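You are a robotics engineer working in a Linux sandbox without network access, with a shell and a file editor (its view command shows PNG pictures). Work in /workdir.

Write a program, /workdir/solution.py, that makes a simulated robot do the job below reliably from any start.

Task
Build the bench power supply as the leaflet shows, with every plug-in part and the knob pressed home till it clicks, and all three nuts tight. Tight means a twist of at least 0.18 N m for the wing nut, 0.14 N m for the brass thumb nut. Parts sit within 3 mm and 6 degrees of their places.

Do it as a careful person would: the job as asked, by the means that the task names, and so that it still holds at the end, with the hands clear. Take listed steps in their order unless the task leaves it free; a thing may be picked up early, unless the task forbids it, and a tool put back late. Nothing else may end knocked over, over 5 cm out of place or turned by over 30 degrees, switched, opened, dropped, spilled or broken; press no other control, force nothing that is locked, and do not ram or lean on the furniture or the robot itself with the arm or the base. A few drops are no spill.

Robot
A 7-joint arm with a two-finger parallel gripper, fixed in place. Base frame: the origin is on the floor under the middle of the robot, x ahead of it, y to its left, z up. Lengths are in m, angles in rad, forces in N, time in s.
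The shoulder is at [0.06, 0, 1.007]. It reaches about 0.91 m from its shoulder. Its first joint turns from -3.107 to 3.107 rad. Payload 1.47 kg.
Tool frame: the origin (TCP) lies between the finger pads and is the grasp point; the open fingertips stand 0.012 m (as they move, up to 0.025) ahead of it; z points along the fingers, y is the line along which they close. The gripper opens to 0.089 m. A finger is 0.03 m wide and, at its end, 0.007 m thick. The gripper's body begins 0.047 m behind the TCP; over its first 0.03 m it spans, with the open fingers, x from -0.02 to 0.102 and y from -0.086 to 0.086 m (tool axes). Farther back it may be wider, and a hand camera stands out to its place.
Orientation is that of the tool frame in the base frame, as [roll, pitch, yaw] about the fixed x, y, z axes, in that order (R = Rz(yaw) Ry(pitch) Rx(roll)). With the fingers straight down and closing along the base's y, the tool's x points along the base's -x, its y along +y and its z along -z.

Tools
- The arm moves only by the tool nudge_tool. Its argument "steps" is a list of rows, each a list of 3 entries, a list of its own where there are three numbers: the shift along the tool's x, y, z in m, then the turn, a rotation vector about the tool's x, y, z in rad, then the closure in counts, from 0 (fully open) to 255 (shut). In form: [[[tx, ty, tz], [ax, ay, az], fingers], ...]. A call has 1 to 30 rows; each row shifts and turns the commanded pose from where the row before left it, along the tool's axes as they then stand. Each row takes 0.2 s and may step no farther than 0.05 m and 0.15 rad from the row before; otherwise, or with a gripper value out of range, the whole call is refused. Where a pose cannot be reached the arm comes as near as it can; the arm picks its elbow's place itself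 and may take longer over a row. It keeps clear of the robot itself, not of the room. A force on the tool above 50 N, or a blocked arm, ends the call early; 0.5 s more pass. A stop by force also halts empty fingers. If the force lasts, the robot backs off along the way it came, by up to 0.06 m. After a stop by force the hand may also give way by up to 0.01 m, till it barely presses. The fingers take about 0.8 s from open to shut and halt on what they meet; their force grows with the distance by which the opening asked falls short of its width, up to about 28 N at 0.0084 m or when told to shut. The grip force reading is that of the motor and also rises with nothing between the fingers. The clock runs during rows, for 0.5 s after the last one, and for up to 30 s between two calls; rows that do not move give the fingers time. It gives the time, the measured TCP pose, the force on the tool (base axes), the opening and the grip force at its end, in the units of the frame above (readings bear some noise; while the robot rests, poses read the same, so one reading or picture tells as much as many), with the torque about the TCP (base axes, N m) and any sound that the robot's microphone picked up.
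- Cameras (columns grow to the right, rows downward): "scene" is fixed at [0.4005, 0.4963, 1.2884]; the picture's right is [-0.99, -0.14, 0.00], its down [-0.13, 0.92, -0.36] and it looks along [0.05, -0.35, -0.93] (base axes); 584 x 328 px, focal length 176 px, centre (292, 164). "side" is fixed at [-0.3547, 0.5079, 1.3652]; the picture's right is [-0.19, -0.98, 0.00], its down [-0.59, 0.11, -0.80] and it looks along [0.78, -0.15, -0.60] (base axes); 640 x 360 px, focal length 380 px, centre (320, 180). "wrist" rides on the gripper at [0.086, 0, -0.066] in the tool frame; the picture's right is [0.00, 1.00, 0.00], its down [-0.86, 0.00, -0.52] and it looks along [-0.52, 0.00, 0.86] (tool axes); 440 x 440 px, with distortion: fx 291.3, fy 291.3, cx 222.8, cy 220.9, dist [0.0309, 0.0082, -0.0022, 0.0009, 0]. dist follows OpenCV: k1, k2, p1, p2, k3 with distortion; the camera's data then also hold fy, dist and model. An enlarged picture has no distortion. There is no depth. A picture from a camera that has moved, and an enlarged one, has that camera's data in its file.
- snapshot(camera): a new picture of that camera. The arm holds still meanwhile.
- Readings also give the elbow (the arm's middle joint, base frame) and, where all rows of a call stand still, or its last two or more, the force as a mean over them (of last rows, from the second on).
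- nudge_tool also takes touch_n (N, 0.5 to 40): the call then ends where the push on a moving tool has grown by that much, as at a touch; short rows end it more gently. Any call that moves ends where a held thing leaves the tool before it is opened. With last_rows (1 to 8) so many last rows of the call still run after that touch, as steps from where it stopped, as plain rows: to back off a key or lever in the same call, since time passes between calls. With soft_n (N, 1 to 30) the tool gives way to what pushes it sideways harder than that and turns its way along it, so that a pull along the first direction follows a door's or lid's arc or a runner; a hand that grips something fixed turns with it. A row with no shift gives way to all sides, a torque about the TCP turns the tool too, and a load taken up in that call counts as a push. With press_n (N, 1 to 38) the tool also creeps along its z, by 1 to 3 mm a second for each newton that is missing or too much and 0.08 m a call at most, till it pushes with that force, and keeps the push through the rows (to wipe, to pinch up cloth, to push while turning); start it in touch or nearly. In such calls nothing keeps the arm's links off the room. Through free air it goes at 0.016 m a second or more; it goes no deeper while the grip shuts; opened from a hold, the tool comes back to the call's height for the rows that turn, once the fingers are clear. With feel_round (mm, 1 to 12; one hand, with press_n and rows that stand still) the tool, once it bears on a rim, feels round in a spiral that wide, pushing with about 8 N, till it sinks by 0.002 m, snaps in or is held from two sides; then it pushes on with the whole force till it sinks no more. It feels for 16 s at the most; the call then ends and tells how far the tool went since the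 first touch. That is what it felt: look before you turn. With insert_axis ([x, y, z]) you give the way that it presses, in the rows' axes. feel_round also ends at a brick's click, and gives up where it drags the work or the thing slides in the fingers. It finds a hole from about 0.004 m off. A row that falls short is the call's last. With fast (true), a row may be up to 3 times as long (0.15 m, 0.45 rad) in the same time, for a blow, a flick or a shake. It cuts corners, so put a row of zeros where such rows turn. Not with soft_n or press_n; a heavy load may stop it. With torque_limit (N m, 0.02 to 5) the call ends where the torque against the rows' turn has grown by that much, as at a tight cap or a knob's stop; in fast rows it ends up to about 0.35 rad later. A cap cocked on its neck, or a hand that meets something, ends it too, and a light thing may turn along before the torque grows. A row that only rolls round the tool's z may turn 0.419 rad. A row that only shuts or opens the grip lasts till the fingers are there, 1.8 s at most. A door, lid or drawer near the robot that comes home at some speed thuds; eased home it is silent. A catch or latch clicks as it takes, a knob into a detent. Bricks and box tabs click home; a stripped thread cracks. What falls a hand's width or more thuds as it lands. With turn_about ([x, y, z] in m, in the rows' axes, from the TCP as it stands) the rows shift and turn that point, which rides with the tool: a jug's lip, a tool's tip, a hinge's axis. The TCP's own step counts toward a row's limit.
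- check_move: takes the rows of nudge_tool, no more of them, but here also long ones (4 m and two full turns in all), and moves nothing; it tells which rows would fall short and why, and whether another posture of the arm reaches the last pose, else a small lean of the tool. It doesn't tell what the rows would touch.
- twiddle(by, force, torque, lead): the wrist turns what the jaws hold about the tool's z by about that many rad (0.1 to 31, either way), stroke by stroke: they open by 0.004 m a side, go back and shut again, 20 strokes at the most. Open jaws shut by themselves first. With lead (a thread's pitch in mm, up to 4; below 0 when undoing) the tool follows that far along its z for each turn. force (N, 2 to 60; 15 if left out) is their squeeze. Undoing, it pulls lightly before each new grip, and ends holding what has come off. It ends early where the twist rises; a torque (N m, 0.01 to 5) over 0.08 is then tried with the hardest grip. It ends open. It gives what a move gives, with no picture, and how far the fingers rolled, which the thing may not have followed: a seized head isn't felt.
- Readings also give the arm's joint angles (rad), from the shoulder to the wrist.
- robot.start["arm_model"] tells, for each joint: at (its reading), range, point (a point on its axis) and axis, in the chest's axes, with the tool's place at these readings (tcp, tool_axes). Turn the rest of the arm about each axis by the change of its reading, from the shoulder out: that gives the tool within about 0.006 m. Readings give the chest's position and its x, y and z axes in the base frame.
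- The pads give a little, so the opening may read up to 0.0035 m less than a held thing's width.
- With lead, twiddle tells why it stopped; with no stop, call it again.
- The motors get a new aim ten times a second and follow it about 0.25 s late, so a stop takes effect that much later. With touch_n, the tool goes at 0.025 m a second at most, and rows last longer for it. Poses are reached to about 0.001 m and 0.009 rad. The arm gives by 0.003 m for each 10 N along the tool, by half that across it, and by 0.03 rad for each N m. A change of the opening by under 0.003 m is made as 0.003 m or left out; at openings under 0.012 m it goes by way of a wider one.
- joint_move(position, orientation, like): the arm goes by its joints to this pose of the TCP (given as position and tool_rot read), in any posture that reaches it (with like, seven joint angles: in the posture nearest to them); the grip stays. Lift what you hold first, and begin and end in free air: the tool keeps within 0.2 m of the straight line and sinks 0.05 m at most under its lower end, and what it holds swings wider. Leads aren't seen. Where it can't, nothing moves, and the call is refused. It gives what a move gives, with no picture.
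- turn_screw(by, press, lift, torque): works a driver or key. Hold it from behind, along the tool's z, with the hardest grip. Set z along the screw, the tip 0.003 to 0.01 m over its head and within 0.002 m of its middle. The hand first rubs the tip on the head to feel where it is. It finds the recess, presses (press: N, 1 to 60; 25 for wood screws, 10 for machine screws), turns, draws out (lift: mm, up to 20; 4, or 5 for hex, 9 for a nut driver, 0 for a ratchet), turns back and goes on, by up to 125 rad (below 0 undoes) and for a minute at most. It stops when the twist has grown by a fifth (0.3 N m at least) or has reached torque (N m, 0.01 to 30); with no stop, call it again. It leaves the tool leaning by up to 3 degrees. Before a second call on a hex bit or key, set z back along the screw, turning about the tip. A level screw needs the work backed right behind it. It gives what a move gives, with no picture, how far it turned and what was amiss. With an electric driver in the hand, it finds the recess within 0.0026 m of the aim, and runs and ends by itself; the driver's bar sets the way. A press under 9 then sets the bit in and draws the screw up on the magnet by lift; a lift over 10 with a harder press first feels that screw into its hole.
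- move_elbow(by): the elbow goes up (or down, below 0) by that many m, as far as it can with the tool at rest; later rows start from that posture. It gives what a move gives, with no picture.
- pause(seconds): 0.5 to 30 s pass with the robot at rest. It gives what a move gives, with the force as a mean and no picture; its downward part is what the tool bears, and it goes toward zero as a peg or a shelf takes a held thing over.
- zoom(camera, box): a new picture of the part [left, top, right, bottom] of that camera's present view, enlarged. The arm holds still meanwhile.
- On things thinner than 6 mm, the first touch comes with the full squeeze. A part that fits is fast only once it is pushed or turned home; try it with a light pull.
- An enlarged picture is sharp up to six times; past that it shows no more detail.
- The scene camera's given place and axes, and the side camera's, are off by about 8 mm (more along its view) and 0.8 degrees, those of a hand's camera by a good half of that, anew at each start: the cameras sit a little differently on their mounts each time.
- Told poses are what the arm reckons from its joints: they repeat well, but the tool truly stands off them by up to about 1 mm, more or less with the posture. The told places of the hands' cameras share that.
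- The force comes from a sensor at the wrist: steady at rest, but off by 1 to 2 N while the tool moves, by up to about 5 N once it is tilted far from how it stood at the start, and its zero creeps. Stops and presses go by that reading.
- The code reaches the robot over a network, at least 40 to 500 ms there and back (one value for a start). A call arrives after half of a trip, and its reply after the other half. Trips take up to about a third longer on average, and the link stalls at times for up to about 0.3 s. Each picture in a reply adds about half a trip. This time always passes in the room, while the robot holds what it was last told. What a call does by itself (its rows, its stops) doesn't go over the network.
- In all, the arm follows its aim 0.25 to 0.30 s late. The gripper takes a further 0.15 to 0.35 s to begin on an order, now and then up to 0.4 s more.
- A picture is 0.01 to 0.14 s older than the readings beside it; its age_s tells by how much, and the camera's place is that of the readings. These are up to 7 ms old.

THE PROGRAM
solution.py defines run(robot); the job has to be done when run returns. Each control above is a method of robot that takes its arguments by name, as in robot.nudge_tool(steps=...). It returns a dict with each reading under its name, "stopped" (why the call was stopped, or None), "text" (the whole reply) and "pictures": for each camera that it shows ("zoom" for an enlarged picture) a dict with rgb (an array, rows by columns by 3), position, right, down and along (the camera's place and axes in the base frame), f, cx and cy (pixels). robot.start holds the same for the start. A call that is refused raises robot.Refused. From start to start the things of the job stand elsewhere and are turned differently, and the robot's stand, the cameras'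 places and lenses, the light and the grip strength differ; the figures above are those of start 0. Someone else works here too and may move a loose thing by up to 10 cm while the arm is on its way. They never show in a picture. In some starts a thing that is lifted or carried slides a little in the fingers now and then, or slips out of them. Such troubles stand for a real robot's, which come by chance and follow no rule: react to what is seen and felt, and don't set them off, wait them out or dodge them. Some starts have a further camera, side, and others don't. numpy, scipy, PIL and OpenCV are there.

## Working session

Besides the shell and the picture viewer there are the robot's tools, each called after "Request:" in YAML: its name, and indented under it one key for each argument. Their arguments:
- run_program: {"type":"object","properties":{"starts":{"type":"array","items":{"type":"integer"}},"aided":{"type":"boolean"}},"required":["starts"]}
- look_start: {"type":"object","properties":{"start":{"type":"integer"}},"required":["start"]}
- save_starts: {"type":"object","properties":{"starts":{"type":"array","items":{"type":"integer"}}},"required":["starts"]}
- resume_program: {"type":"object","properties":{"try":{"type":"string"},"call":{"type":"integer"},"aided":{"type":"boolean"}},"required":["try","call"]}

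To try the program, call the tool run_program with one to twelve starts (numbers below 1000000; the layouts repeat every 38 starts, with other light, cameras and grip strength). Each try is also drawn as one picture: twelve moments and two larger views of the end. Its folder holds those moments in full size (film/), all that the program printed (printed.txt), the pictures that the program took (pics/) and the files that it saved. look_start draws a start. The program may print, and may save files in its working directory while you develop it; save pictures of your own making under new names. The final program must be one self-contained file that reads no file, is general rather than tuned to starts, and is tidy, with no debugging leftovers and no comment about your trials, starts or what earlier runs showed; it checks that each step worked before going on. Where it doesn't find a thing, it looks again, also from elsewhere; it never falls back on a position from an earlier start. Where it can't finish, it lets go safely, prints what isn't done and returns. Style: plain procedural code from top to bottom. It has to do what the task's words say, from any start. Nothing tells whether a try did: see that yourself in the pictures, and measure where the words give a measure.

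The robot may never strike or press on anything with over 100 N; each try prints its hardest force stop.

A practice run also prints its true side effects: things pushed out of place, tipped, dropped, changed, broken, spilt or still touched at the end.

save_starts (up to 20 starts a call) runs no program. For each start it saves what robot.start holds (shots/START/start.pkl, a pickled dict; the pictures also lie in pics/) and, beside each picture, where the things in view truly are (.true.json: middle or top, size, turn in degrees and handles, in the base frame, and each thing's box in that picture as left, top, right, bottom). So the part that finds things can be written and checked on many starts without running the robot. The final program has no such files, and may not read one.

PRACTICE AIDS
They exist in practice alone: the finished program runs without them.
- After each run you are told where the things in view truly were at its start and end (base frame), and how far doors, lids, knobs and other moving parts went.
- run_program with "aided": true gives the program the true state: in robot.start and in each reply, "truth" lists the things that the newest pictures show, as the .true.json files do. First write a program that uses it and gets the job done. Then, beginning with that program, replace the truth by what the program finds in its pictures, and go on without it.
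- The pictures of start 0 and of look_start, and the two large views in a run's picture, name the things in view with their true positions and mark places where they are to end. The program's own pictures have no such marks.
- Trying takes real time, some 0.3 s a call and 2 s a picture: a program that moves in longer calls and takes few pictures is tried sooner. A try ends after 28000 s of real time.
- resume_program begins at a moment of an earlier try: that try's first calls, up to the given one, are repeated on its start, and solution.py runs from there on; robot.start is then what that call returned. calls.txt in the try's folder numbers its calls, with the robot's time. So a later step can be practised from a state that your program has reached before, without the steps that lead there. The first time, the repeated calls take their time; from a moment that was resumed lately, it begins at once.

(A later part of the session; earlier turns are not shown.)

```bash
cd /workdir; ls; wc -l src/*; cat src/a_geom.py src/e_arm.py
```

```text
build.sh
pics
runs
shots
solution.py
src
start0
tmp
   157 src/a_geom.py
   303 src/b_models.py
   161 src/c_edges.py
   319 src/d_find.py
   219 src/e_arm.py
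   251 src/f_look.py
   233 src/g_plan.py
   237 src/h_hand.py
   227 src/i_mount.py
   122 src/j_job.py
    69 src/y_debug.py
    21 src/z_arm.py
    28 src/z_dev.py
    38 src/z_exp.py
    18 src/z_main.py
    10 src/z_survey.py
  2413 total
from contextlib import suppress

import cv2
import numpy as np
from scipy.spatial.transform import Rotation

UP = np.array([0.0, 0.0, 1.0])
OPEN = 89.0


# ---------------------------------------------------------------- poses

def unit(v):
    v = np.asarray(v, float)
    return v / np.maximum(np.linalg.norm(v, axis=-1, keepdims=True), 1e-12)


def turn(axis, degrees):
    return Rotation.from_rotvec(unit(axis) * np.radians(degrees)).as_matrix()


def frame(position=(0, 0, 0), axes=np.eye(3)):
    pose = np.eye(4)
    pose[:3, :3], pose[:3, 3] = axes, position
    return pose


def inverse(pose):
    return frame(-pose[:3, :3].T @ pose[:3, 3], pose[:3, :3].T)


def apply(pose, points):
    return np.asarray(points, float) @ pose[:3, :3].T + pose[:3, 3]


def shifted(pose, offset):
    return frame(offset) @ pose


def raised(pose, height):
    return shifted(pose, UP * height)


def twist(step):
    """The pose made by a shift (mm) and a rotation vector (rad)."""
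    return frame(step[:3], Rotation.from_rotvec(step[3:]).as_matrix())


def rotation_vector(axes):
    return Rotation.from_matrix(axes[:3, :3]).as_rotvec()


def degrees_between(a, b):
    return np.degrees(np.arccos(np.clip(unit(a) @ unit(b), -1, 1)))


def swing(a, b):
    """The shortest rotation that takes direction a to direction b."""
    return turn(np.cross(a, b), degrees_between(a, b))


# ---------------------------------------------------------------- shapes

def prism(low, high, colour, fillet=0.0):
    """A convex solid between two rings of corners."""
    low, high = np.array(low, float), np.array(high, float)
    middle = (low.mean(0) + high.mean(0)) / 2
    sides = np.cross(np.roll(low, -1, 0) - low, high - low)
    cap = np.cross(low[1] - low[0], low[2] - low[1])
    normals = unit(np.vstack([sides, cap, cap]))
    anchors = np.vstack([low, low[0], high[0]])
    normals *= np.sign(np.sum(normals * (anchors - middle), 1))[:, None]
    return dict(low=low, high=high, normals=normals, offsets=np.sum(normals * anchors, 1),
                colour=colour, fillet=fillet)


def box(x, y, z, colour, fillet=0.0, at=(0, 0)):
    """A box of x by y, from z[0] up to z[1]."""
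    ring = np.array([[-x, -y], [x, -y], [x, y], [-x, y]]) / 2 + at
    return prism(np.c_[ring, [z[0]] * 4], np.c_[ring, [z[1]] * 4], colour, fillet)


def rod(diameter, z, colour, fillet=0.0, at=(0, 0), top=None, sides=28):
    """A cylinder, or a cone's stump if its top has another diameter."""
    angles = (np.arange(sides) + 0.5) * 2 * np.pi / sides
    ring = np.c_[np.cos(angles), np.sin(angles)] / 2
    return prism(np.c_[ring * diameter + at, [z[0]] * sides],
                 np.c_[ring * (top or diameter) + at, [z[1]] * sides], colour, fillet)


def moved(solids, pose):
    return [dict(s, low=apply(pose, s['low']), high=apply(pose, s['high']), normals=s['normals'] @ pose[:3, :3].T,
                 offsets=s['offsets'] + s['normals'] @ (pose[:3, 3] @ pose[:3, :3])) for s in solids]


def inside(solids, points, margin=0.0):
    found = np.zeros(len(points), bool)
    for s in solids:
        found |= (s['normals'] @ np.transpose(points) - s['offsets'][:, None]).max(0) < margin
    return found


def hidden(solids, points, eye):
    """Which points have one of the solids between them and the eye."""
    rays = eye - points
    found = np.zeros(len(points), bool)
    for s in solids:
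        room = s['offsets'][:, None] - 0.05 - s['normals'] @ points.T
        rate = s['normals'] @ rays.T
        reach = room / np.where(np.abs(rate) < 1e-9, 1e-9, rate)
        enter = np.where(rate < 0, reach, 0.0).max(0)
        leave = np.where(rate >= 0, reach, 1.0).min(0)
        found |= np.maximum(enter, 0.0) < np.minimum(leave, 1.0)
    return found


def edge_samples(solids, spacing):
    """Rows of point, direction, the two faces' normals, fillet, length and offset along all edges."""
    rows = []
    for s in solids:
        low, high, normals, n = s['low'], s['high'], s['normals'], len(s['low'])
        for i in range(n):
            j = (i + 1) % n
            for a, b, other in ((low[i], low[j], n), (high[i], high[j], n + 1),
                                (low[i], high[i], (i - 1) % n)):
                length = np.linalg.norm(b - a)
                count = max(1, int(length / spacing + 0.37))
                if length > 0.3:
                    rest = np.r_[(b - a) / length, normals[i], normals[other], s['fillet'],
                                 length / count, 0, 0, 0]
                    rows += [np.r_[a + (b - a) * (k + 0.5) / count, rest] for k in range(count)]
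    rows = np.array(rows)
    return rows[~inside(solids, rows[:, :3], -0.1)]


def face_samples(solids, spacing):
    """Points on the outside of the solids, with their normals times their areas and colours."""
    points, areas, colours = [], [], []
    for s in solids:
        low, high, n = s['low'], s['high'], len(s['low'])
        quads = [(low[i], low[(i + 1) % n], high[(i + 1) % n], high[i], i) for i in range(n)]
        for ring, face in ((low, n), (high, n + 1)):
            quads += [(ring[i], ring[i + 1], ring[n - 2 - i], ring[n - 1 - i], face)
                      for i in range(n // 2 - 1)]
        for a, b, c, d, face in quads:
            whole = np.linalg.norm(np.cross(c - a, d - b)) / 2
            count = max(1, round(whole / spacing ** 2))
            order = np.arange(count)[:, None]
            u, v = (order + 0.5) / count, ((order + len(points)) * 0.618034) % 1
            u, v = (u, v) if np.linalg.norm(b - a) > np.linalg.norm(d - a) else (v, u)
            area = whole / count
            points.append((a + (b - a) * u) * (1 - v) + (d + (c - d) * u) * v)
            areas += [s['normals'][face] * area] * len(u)
            colours += [s['colour']] * len(u)
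    points, areas, colours = np.vstack(points), np.array(areas), np.array(colours)
    outer = ~inside(solids, points + 0.02 * unit(areas))
    return points[outer], areas[outer], colours[outer]


# ---------------------------------------------------------------- the arm

class Setback(Exception):
    """A step did not work; the message says what was seen or felt."""


class NoWay(Setback):
    """The arm cannot get to a pose."""


def arm_model(start):
    model, chest = start['arm_model'], np.array(start['chest position'])
    return dict(at=np.array(model['at']), range=np.array(model['range']),
                points=(np.array(model['point']) + chest) * 1000, axes=unit(model['axis']),
                tool=told_pose(start))


def told_pose(reply):
    return frame(np.array(reply['position']) * 1000,
                 Rotation.from_euler('xyz', reply['tool_rot']).as_matrix())


def tool_pose(job):
    return inverse(job['bench']) @ job['tool']


def shoulder(job):
    return apply(inverse(job['bench']), job['arm']['points'][0])


def forward(job, angles):
    """The tool's pose and each joint's point and axis, in the bench frame."""
    arm, pose = job['arm'], inverse(job['bench'])
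    turns = Rotation.from_rotvec(arm['axes'] * (angles - arm['at'])[:, None]).as_matrix()
    points, axes = np.zeros((7, 3)), np.zeros((7, 3))
    for i, (point, rotation) in enumerate(zip(arm['points'], turns)):
        points[i], axes[i] = apply(pose, point), pose[:3, :3] @ arm['axes'][i]
        pose = pose @ frame(point - rotation @ point, rotation)
    return pose @ arm['tool'], points, axes


def posture(job, pose, spare=0.15, fold=3.14):
    """Joint angles for the pose with the elbow up and clear of the room, or None. The elbow folds
    no further than this, and keeps some angle to spare when stretched, as does the last joint."""
    x, y = apply(job['bench'], pose[:3, 3] - 250 * pose[:3, 2])[:2] - job['arm']['points'][0, :2]
    angles = np.array([np.arctan2(y, x), 0.0, 0.0, 1.7, 0.0, 1.2, 0.0])
    low, high = job['arm']['range'].T + [[0.08], [-0.08]]
    low[[3, 4, 6]], high[[3, 4, 6]] = (0.35 + spare, -2.2, -9), (fold, 2.2, 9)
    now = forward(job, angles)[0]
    relative = now[:3, :3].T @ swing(pose[:3, 2], now[:3, 2]) @ pose[:3, :3]
    angles[6] = np.arctan2(relative[1, 0], relative[0, 0])
    for _ in range(30):
        now, points, axes = forward(job, angles)
        error = np.r_[(pose - now)[:3, 3] / 300, rotation_vector(pose[:3, :3] @ now[:3, :3].T)]
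        if np.linalg.norm(error) < 1e-3:
            angles[6] = (angles[6] + np.pi) % (2 * np.pi) - np.pi
            links = np.vstack([np.linspace(points[3], points[5], 6), points[6]])
            clear = (links[:, 2] - 60 > height_at(job['skyline'], links)).all()
            return angles if clear and abs(angles[6]) < 2.93 - spare else None
        slopes = np.vstack([np.cross(axes, now[:3, 3] - points).T / 300, axes.T]) * [1, 1, 0.3, 1, 1, 1, 1]
        step = slopes.T @ np.linalg.solve(slopes @ slopes.T + 3e-4 * np.eye(6), error)
        step[2] *= 0.3
        angles = np.clip(angles + step * min(1.0, 0.5 / np.abs(step).max()), low, high)
    return None


def counts(gap):
    return int(np.clip(round(255 * (1 - gap / OPEN)), 0, 255))


def rows_through(job, poses, stride, sweep=0.14):
    rows, last = [], job['aim']
    for pose in poses:
        shift, spin = (pose - last)[:3, 3], rotation_vector(last[:3, :3].T @ pose[:3, :3])
        count = int(max(np.linalg.norm(shift) / stride, np.linalg.norm(spin) / sweep)) + 1
        for k in range(count):
            axes = last[:3, :3] @ Rotation.from_rotvec(spin * k / count).as_matrix()
            rows.append([(axes.T @ shift / count / 1000).tolist(), (spin / count).tolist(),
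                         counts(job['gap'])])
        last = pose
    return rows


def listen(job, reply):
    """Takes in the readings, counts the clicks, and notices if the held part has left the fingers."""
    part = job['held']
    job.update(reply=reply, tool=shifted(told_pose(reply), job['offset']))
    job['clicks'] += any(line.startswith('heard') and ('snap' in line or 'click' in line)
                         for line in reply['text'].splitlines())
    if part and ('left the tool' in (reply['stopped'] or '')
                 or reply['finger_gap'] * 1000 < job['move']['width'] / 2):
        lose(part, apply(tool_pose(job) @ job['in_hand'], part['shape']['middle']))
        job.update(held=None, aim=tool_pose(job))
        raise Setback(f'the {part["name"]} slipped out of the fingers')


def nudge(job, rows, **options):
    """Runs the rows and keeps track of the commanded pose; gives the reason for a stop, or None."""
    for first in range(0, len(rows), 30):
        start = job['aim']
        listen(job, job['robot'].nudge_tool(steps=rows[first:first + 30], **options))
        for shift, spin, _ in rows[first:first + 30]:
            job['aim'] = job['aim'] @ twist(np.r_[np.multiply(shift, 1000), spin])
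        if job['reply']['stopped'] or 'press_n' in options:
            way = UP if 'press_n' in options else unit((inverse(start) @ job['aim'])[:3, 3])
            way = job['aim'][:3, :3] @ options.get('insert_axis', way)
            job['aim'] = shifted(job['aim'], way * ((tool_pose(job) - job['aim'])[:3, 3] @ way))
            mend_aim(job, 0.0 if 'now the measured' in (job['reply']['stopped'] or '') else 2.0)
            return job['reply']['stopped']
    return None


def mend_aim(job, play=0.65):
    """The motors follow the aim in steps of 1 mm along the base's axes and of half a degree. Where
    the tool is further from the aim than that explains, the aim is brought nearer to it."""
    axes, error = job['bench'][:3, :3], inverse(job['aim']) @ tool_pose(job)
    shift, spin = axes @ (tool_pose(job) - job['aim'])[:3, 3], rotation_vector(error)
    shift = np.where(np.abs(shift) > play, shift - 0.4 * play * np.sign(shift), 0)
    spin *= max(0, 1 - 0.005 / np.linalg.norm(spin)) if np.linalg.norm(spin) > 0.0075 else 0
    job['aim'] = shifted(job['aim'], shift @ axes) @ twist(np.r_[0, 0, 0, spin])


def still(job, count=1):
    return [[[0, 0, 0], [0, 0, 0], counts(job['gap'])]] * count


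def travel(job, *poses, stride=40.0):
    """Straight moves through free air, which have to arrive."""
    stopped = nudge(job, rows_through(job, poses, stride) + still(job))
    if stopped:
        raise Setback(f'the move was stopped: {stopped}')
    mend_aim(job, 1.2)
    if np.linalg.norm((tool_pose(job) - poses[-1])[:3, 3]) > 12:
        raise Setback('the arm fell short of its aim')


def set_gap(job, gap):
    """Opens or shuts the fingers; gives the opening that they come to."""
    job['gap'] = gap
    nudge(job, still(job, 2))
    return job['reply']['finger_gap'] * 1000


def swing_to(job, pose, angles):
    """A move by the joints, high over the bench; gives whether the arm found a way."""
    told = shifted(job['bench'] @ pose, -job['offset'])
    try:
        reply = job['robot'].joint_move(
            position=(told[:3, 3] / 1000).tolist(), like=angles.tolist(),
            orientation=Rotation.from_matrix(told[:3, :3]).as_euler('xyz').tolist())
    except job['robot'].Refused:
        debug('REFUSED', angles, job['reply']['joint angles'])
        return False
    listen(job, reply)
    job['aim'] = tool_pose(job) if reply['stopped'] else pose
    if reply['stopped']:
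        raise Setback(f'the move was stopped: {reply["stopped"]}')
    return True


def hand_points(job):
    gap = job['reply']['finger_gap'] * 1000
    points = [finger_points(gap, gap), BODY_POINTS]
    if job['held']:
        points.append(apply(job['in_hand'], job['held']['shape']['edges'][::4, :3]))
    return np.vstack(points)


def ways_to(job, goal, angles):
    """Tool poses from here to the goal: as the joints swing, in a straight line, and densely on that line."""
    start, now = job['aim'], np.array(job['reply']['joint angles'])
    count = int(max(np.linalg.norm((goal - start)[:2, 3]) / 36, np.abs(angles - now).sum() / 0.3,
                    np.abs(angles - now).max() / 0.13)) + 2
    arc = np.array([forward(job, between)[0] for between in np.linspace(now, angles, count)])
    line = arc.copy()
    line[:, :3, 3] = np.linspace(start[:3, 3], goal[:3, 3], count)
    line[0], line[-1] = start, goal
    return arc, line, np.array([shifted(a, (b - a)[:3, 3] * share)
                                for a, b in zip(line, line[1:]) for share in (0, 0.33, 0.67, 1)])


def glide(job, goal, angles, maps):
    """Goes to the pose on a straight, low line, if the arm can; gives whether it did."""
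    _, line, dense = ways_to(job, goal, angles)
    room = headroom(maps[9.0], dense, hand_points(job))
    if room.min() < 10:
        line[:, 2, 3] = (dense[:, 2, 3] + 12 - room).max()
    line[1:-1, 2, 3] = np.maximum(line[1:-1, 2, 3], line[[0, -1], 2, 3].min())
    rows = rows_through(job, line[::-1][::len(line) // 14 + 1][::-1], 1000.0, 3.0)
    if 'would fall short' in job['robot'].check_move(steps=rows):
        return False
    for leg in ([line[0]], line[1:], [goal]):
        if len(leg) > 1 or abs((leg[0] - job['aim'])[2, 3]) > 1:
            travel(job, *leg)
    return True


def go(job, goal, maps):
    """Up, across and down to a pose. A load is carried low if it can be. Where the arm finds no
    way by its joints, it swings part of the way and does the rest in a line."""
    angles, now = posture(job, goal, 0.0), np.array(job['reply']['joint angles'])
    if angles is None:
        raise NoWay('the pose is out of reach')
    if (job['held'] or np.abs(angles - now).max() < 0.25) and glide(job, goal, angles, maps):
        return
    arc, _, dense = ways_to(job, goal, angles)
    lift = max(0.0, 45 - headroom(maps[9.0], np.concatenate([arc, dense]), hand_points(job)).min())
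    if lift > 0:
        travel(job, raised(job['aim'], lift))
    if swing_to(job, raised(goal, lift), angles):
        return travel(job, goal) if lift > 0 else None
    for share in (0.8, 0.5):
        part_way = now + (angles - now) * share
        if swing_to(job, raised(forward(job, part_way)[0], lift), part_way):
            break
    if not glide(job, goal, angles, maps):
        raise NoWay('the arm finds no way to the pose')
```

```bash
cd /workdir; cat src/g_plan.py
```

```text
# ---------------------------------------------------------------- choosing a move
# A move is one grasp that takes a part from where it is to a goal; risks add up, 0.1 is small.

STRAIGHT, SLIGHT, STEEP = (0,), (-28, -14, 14, 28), (-60, -52, -45, -37, -30, 30, 37, 45, 52, 60)
SLACKS = np.array([3.5, 1.8])
HOVER = 95.0
DOWN = turn((0, 1, 0), 180)


def spun(shape, pose):
    """The poses, turned about the part's axis, that are as good as this one."""
    step = 15 if shape['spins'] else 360 // shape['symmetry']
    return [pose @ frame(axes=turn(UP, angle)) for angle in range(0, 360, step)]


def rest_of(part):
    """The axis of the part that points up, and the like poses of the part that have it so."""
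    shape, pose = part['shape'], part['pose']
    flip = frame(shape['middle'], turn((0, 1, 0), 180)) @ frame(-shape['middle'])
    if shape['reversible'] and pose[2, 2] < 0:
        pose = pose @ flip
    if shape['spins'] and abs(pose[2, 2]) < 0.7:
        pose = pose @ frame(axes=turn(UP, -np.degrees(np.arctan2(pose[2, 0], pose[2, 1]))))
    side = np.abs(pose[2, :3]).argmax()
    up = np.eye(3)[side] * np.sign(pose[2, side])
    if side == 2:
        return up, spun(shape, pose) if shape['symmetry'] == 0 else [pose]
    return up, [pose, pose @ flip] if shape['reversible'] else [pose]


def grasps(shape, up, leans):
    """For each orientation of the hand: the width, tool poses in the part's frame, their risks."""
    for number, (axis, width, low, high, breadth, *at) in enumerate(shape['grips']):
        closing = np.eye(3)['xyz'.index(axis)]
        centre = np.r_[at or (0, 0), (low + high) / 2]
        extent = np.array([breadth, breadth, (high - low) / 2]) * (1 - closing)
        face = lattice(*[np.linspace(-e, e, 25)[1::2] if e else [0] for e in extent])
        size = 2 * np.linalg.norm(extent)
        for lean in leans if abs(closing @ up) < 0.5 else ():
            ahead = turn(closing, lean) @ -up
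            for side in (closing,) if abs(up[2]) and not shape['symmetry'] else (closing, -closing):
                axes = np.array([np.cross(side, ahead), side, ahead]).T
                local, reach = face @ axes, np.abs(ahead) @ extent
                tips = lattice(np.arange(-18, 19, 3), [0], np.arange(-reach, reach + 4, 1 + reach / 20))
                inset = np.minimum(14.5 - np.abs(local[:, 0] - tips[:, :1]), tips[:, 2:] - 1 - local[:, 2])
                hold = size * np.clip(inset / 1.5, 0, 1).mean(1) ** (1 / np.count_nonzero(extent))
                slipping = np.exp(-hold / min(4.5, size / 4))
                risks = slipping + 0.01 * number ** 3 + (2e-4 if lean in STEEP else 1e-3) * tips[:, 0] ** 2
                places = tips - UP * tip_depth(width)
                behind = ((shape['corners'] - centre) @ ahead).min() - places[:, 2]
                good = (risks < 0.4) & (behind > -42) & (np.abs(slipping - np.roll(slipping, 1)) > 5e-4)
                if good.any():
                    yield width, np.array([frame(centre + axes @ p, axes) for p in places[good]]), risks[good]


def crowding(maps, poses, width, slack):
    """The risk, at each tool pose, that the hand meets something."""
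    fingers, shape, poses = finger_points(width, width + 2 * slack), poses.shape[:-2], poses.reshape(-1, 4, 4)
    room = headroom(maps[MARGINS[0]], poses, fingers[fingers[:, 2] > fingers[:, 2].max() - 0.1][::3])
    room[room > 0] = headroom(maps[9.0], poses[room > 0], BODY_POINTS) - 5
    room[room > 0] = headroom(maps[MARGINS[0]], poses[room > 0], fingers)
    free = room > 0
    if free.any():
        room[free] = np.max([np.minimum(m, 2 * headroom(maps[m], poses[free], fingers)) for m in MARGINS], 0)
    return np.where(room > 0.5, np.exp(-np.abs(room) / 0.8) + 0.035 * (SLACKS[0] - slack), np.inf).reshape(shape)


def reachable(job, tool, known):
    """Whether the arm reaches the pose and a place above it; known keeps the answers."""
    key = (*np.round(tool[:3, :3].ravel() * 20), *np.round(tool[:3, 3] / 25))
    if key not in known:
        known[key] = all(posture(job, raised(tool, h), fold=3.1) is not None for h in (0, HOVER))
    return known[key]


def moves_to(job, part, maps, goals, leans):
    """The moves to any of the goals (pose, risk, drop and purpose of each), the least risky first."""
    shape, (up, starts) = part['shape'], rest_of(part)
    ends = np.array([raised(goal['pose'], goal['drop']) for goal in goals])
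    normal = starts[0][:3, :3] @ up
    way_in = [frame(normal * h) for h in ((0, 7, 15, 25) if normal[2] < 0.995 else (0,))]
    hand, options = tool_pose(job)[:3, :3], []
    for width, tools, risks in grasps(shape, up, leans):
        usable = np.flatnonzero(ends[:, 2, :3] @ tools[0][:3, 2] < -0.47)
        if len(usable) == 0:
            continue
        taking = np.array(starts)[:, None] @ tools
        first = np.array([np.max([crowding(maps, way @ taking, width, slack) for way in way_in], 0)
                          for slack in SLACKS])
        open_to = np.flatnonzero(np.isfinite(first).any((0, 1)))
        if len(open_to):
            leaving = ends[usable, None] @ tools[open_to]
            last = np.array([crowding(maps, leaving, width, slack) for slack in SLACKS])
            blind = headroom(maps[MARGINS[0]], taking[:, None, open_to], SIGHT_POINTS) < 0
            total = first.min(0)[:, None, open_to] + last.min(0) + risks[open_to] + 0.1 * blind
            for i, j in np.argwhere(np.isfinite(total).any(2)):
                k, goal = total[i, j].argmin(), goals[usable[j]]
                tool = taking[i, open_to[k]]
                turning = sum(3 - np.trace(tool[:3, :3].T @ other) for other in (hand, hand, leaving[j, k, :3, :3]))
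                tried = sum(np.sum(tool[:3, :3] * axes) > 2.85 for axes in part['failed'])
                options.append(dict(
                    goal, part=part, width=width, normal=normal, tool=tool, end=leaving[j, k],
                    pose=goal['pose'] @ inverse(starts[i]) @ part['pose'],
                    risk=total[i, j, k] + goal['risk'] + 0.002 * turning + 0.06 * (leans == SLIGHT) + 0.1 * tried,
                    gaps=width + 2 * SLACKS[[first[:, i, open_to[k]].argmin(), last[:, j, k].argmin()]]))
    known = {}
    return (move for move in sorted(options, key=lambda m: m['risk'])
            if reachable(job, move['tool'], known) and reachable(job, move['end'], known))


def free_spots(job, part, maps, count=4):
    """Places on the bare plate, clear of other things and handy for the arm, with their room."""
    heights = maps[MARGINS[0]]
    room = np.minimum(cv2.distanceTransform((heights < 0.5).astype('u1'), cv2.DIST_L2, 5),
                      2 * cv2.distanceTransform((heights > -0.5).astype('u1'), cv2.DIST_L2, 5))
    places = lattice(np.arange(-390, 390, 6), np.arange(-40, 260, 6), [0])
    room = height_at(room, places)
    reach = np.linalg.norm((places - shoulder(job))[:, :2], axis=1)
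    worth = (np.minimum(room, 55) - 0.03 * np.linalg.norm(places - middle_of(part), axis=1)
             - 0.2 * np.maximum(np.abs(reach - 500) - 130, 0))
    spots = []
    for _ in range(count):
        best = worth.argmax()
        spots.append((places[best], room[best]))
        worth[np.linalg.norm(places - places[best], axis=1) < 70] = -np.inf
    return spots


def resting_goals(job, part, maps, rests, purpose, risk):
    """Goals on the bare plate, with the part turned by one of the rests."""
    shape, goals = part['shape'], []
    for rest in rests:
        points = (shape['corners'] - shape['middle']) @ rest.T
        radius, height = np.linalg.norm(points[:, :2], axis=1).max(), np.ptp(points[:, 2])
        drops = (0.0, 3.0, 5.5) if height < 0.9 * 2 * radius else (0.0,)
        for place, room in free_spots(job, part, maps):
            outward = np.degrees(np.arctan2(*(place - shoulder(job))[1::-1]))
            goals += [dict(pose=frame(place - UP * points[:, 2].min(), turn(UP, outward + yaw) @ rest)
                           @ frame(-shape['middle']), drop=drop, purpose=purpose, name=(*place, yaw),
                           risk=risk + 0.01 * drop + np.exp((radius + 4 - room) / 5))
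                      for yaw in range(0, 360, 45) for drop in drops if room > radius + 4]
    return goals


def holder_goals(part, maps):
    """Goals in the part's holders, where these are free."""
    shape = part['shape']
    return [dict(pose=pose, drop=drop, purpose='hold', risk=0.12 + 0.012 * drop)
            for x, y in shape['holders'] for pose in spun(shape, frame((x, y, 8))) for drop in (0.0, 2.0)
            if headroom(maps[3.0], pose, shape['body']) > -0.5]


def onward_goals(job, part, maps):
    """Goals that bring the part nearer to being mounted, each lot with the hand's leans for it."""
    shape, up = part['shape'], rest_of(part)[0]
    drops, lift = ((0.0,), part['entry']) if part['fixing'] == 'screw' else ((0.0, 2.0, 4.0), 0)
    seats = [dict(pose=raised(pose, lift), drop=drop, purpose='mount', risk=0.012 * drop + 0.1 * (up[2] < 0.5))
             for pose in spun(shape, job['board'] @ part['seat']) for drop in drops]
    if up[2] > 0.5:
        return [(seats, STRAIGHT), (seats if part['fixing'] != 'screw' else [], SLIGHT)]
    if up[2] < -0.5:
        return [(resting_goals(job, part, maps, resting_turns(shape)[2:4], 'turn', 0.0), STEEP)]
    if shape['holders']:
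        return [(seats + holder_goals(part, maps), STEEP)]
    return [(resting_goals(job, part, maps, [np.eye(3)], 'turn', 0.0), STEEP)]


def least_risky(job, part, maps, lots):
    best = dict(risk=np.inf)
    for goals, leans in lots:
        if goals and best['risk'] > 0.17:
            best = min(best, next(moves_to(job, part, maps, goals, leans), best), key=lambda m: m['risk'])
    return best


def onward_move(job, part, maps):
    return least_risky(job, part, maps, onward_goals(job, part, maps))


def shifting_move(job, part, maps, tried=()):
    """The best move that puts the part on a free spot with the same side up."""
    goals = resting_goals(job, part, maps, [swing(rest_of(part)[0] + 1e-9, UP)], 'shift', 0.1)
    goals = [goal for goal in goals if goal['name'] not in tried]
    return least_risky(job, part, maps, [(goals, STRAIGHT), (goals, SLIGHT)])


def dragging_move(job, part, maps):
    """A move that drags the part by its top, with the shut fingertips, to where it has more room."""
    points = apply(part['pose'], part['shape']['hull'])
    heights, foot = maps[MARGINS[0]], height_at(job['ground'], middle_of(part))
    room = cv2.distanceTransform((np.abs(heights - foot) < 0.5).astype('u1'), cv2.DIST_L2, 5)
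    top = points[points[:, 2] > points[:, 2].max() - 1].mean(0) + UP * tip_depth(0)
    ways = [np.linspace(0, turn(UP, angle) @ (20, 0, 0), 6) for angle in range(0, 360, 20)]
    gains = [np.minimum(height_at(room, points + way[-1]), 20).mean()
             - np.minimum(height_at(room, points), 20).mean() for way in ways]
    for i in np.argsort(gains)[::-1]:
        clear = headroom(heights, [frame(shift) for shift in ways[i][1:]], points).min() > -1.5
        for yaw in range(0, 360, 30) if clear and gains[i] > 2 else ():
            tools = np.array([frame(top + shift, turn(UP, yaw) @ DOWN) for shift in ways[i]])
            if crowding(maps, raised(tools, -1.0), 0.0, 0.5).max() < 0.5 and reachable(job, tools[0], {}):
                return dict(part=part, purpose='drag', risk=0.6, tool=tools[0], end=tools[-1], normal=UP, width=0.0,
                            gaps=(0.0, 0.0), drop=0.0, pose=shifted(part['pose'], ways[i][-1]))
    return dict(risk=np.inf)


def choose_move(job, part):
    """The next move for a part: onward, else to a better spot, else one that clears its way, else a drag."""
    maps = height_maps(job, part)
    best, tried = onward_move(job, part, maps), []
    while best['risk'] > 0.35 and len(tried) < 6:
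        move = shifting_move(job, part, maps, tried)
        if move['risk'] >= best['risk']:
            break
        tried.append(move['name'])
        after = onward_move(job, dict(part, pose=move['pose']), maps)['risk']
        best = min(best, dict(move, risk=move['risk'] + max(after - 0.15, 0)), key=lambda m: m['risk'])
    neighbours = sorted((p for p in others(job, part) if p['pose'] is not None and not p['placed']),
                        key=lambda p: np.linalg.norm(middle_of(p) - middle_of(part)) - p['shape']['radius'])
    for other in neighbours[:3]:
        move = shifting_move(job, other, height_maps(job, other)) if best['risk'] > 0.5 else best
        if move['risk'] < best['risk']:
            trial = dict(job, parts=[dict(p, pose=move['pose']) if p is other else p for p in job['parts']])
            maps = height_maps(trial, part)
            after = min(onward_move(trial, part, maps)['risk'], shifting_move(trial, part, maps)['risk'] + 0.1)
            best = min(best, dict(move, risk=move['risk'] + after), key=lambda m: m['risk'])
    if best['risk'] > 0.6:
        best = min(best, dragging_move(job, part, height_maps(job, part)), key=lambda m: m['risk'])
    if not np.isfinite(best['risk']):
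        lose(part, middle_of(part))
        raise Setback('there is no room to take hold of it')
    return best
```

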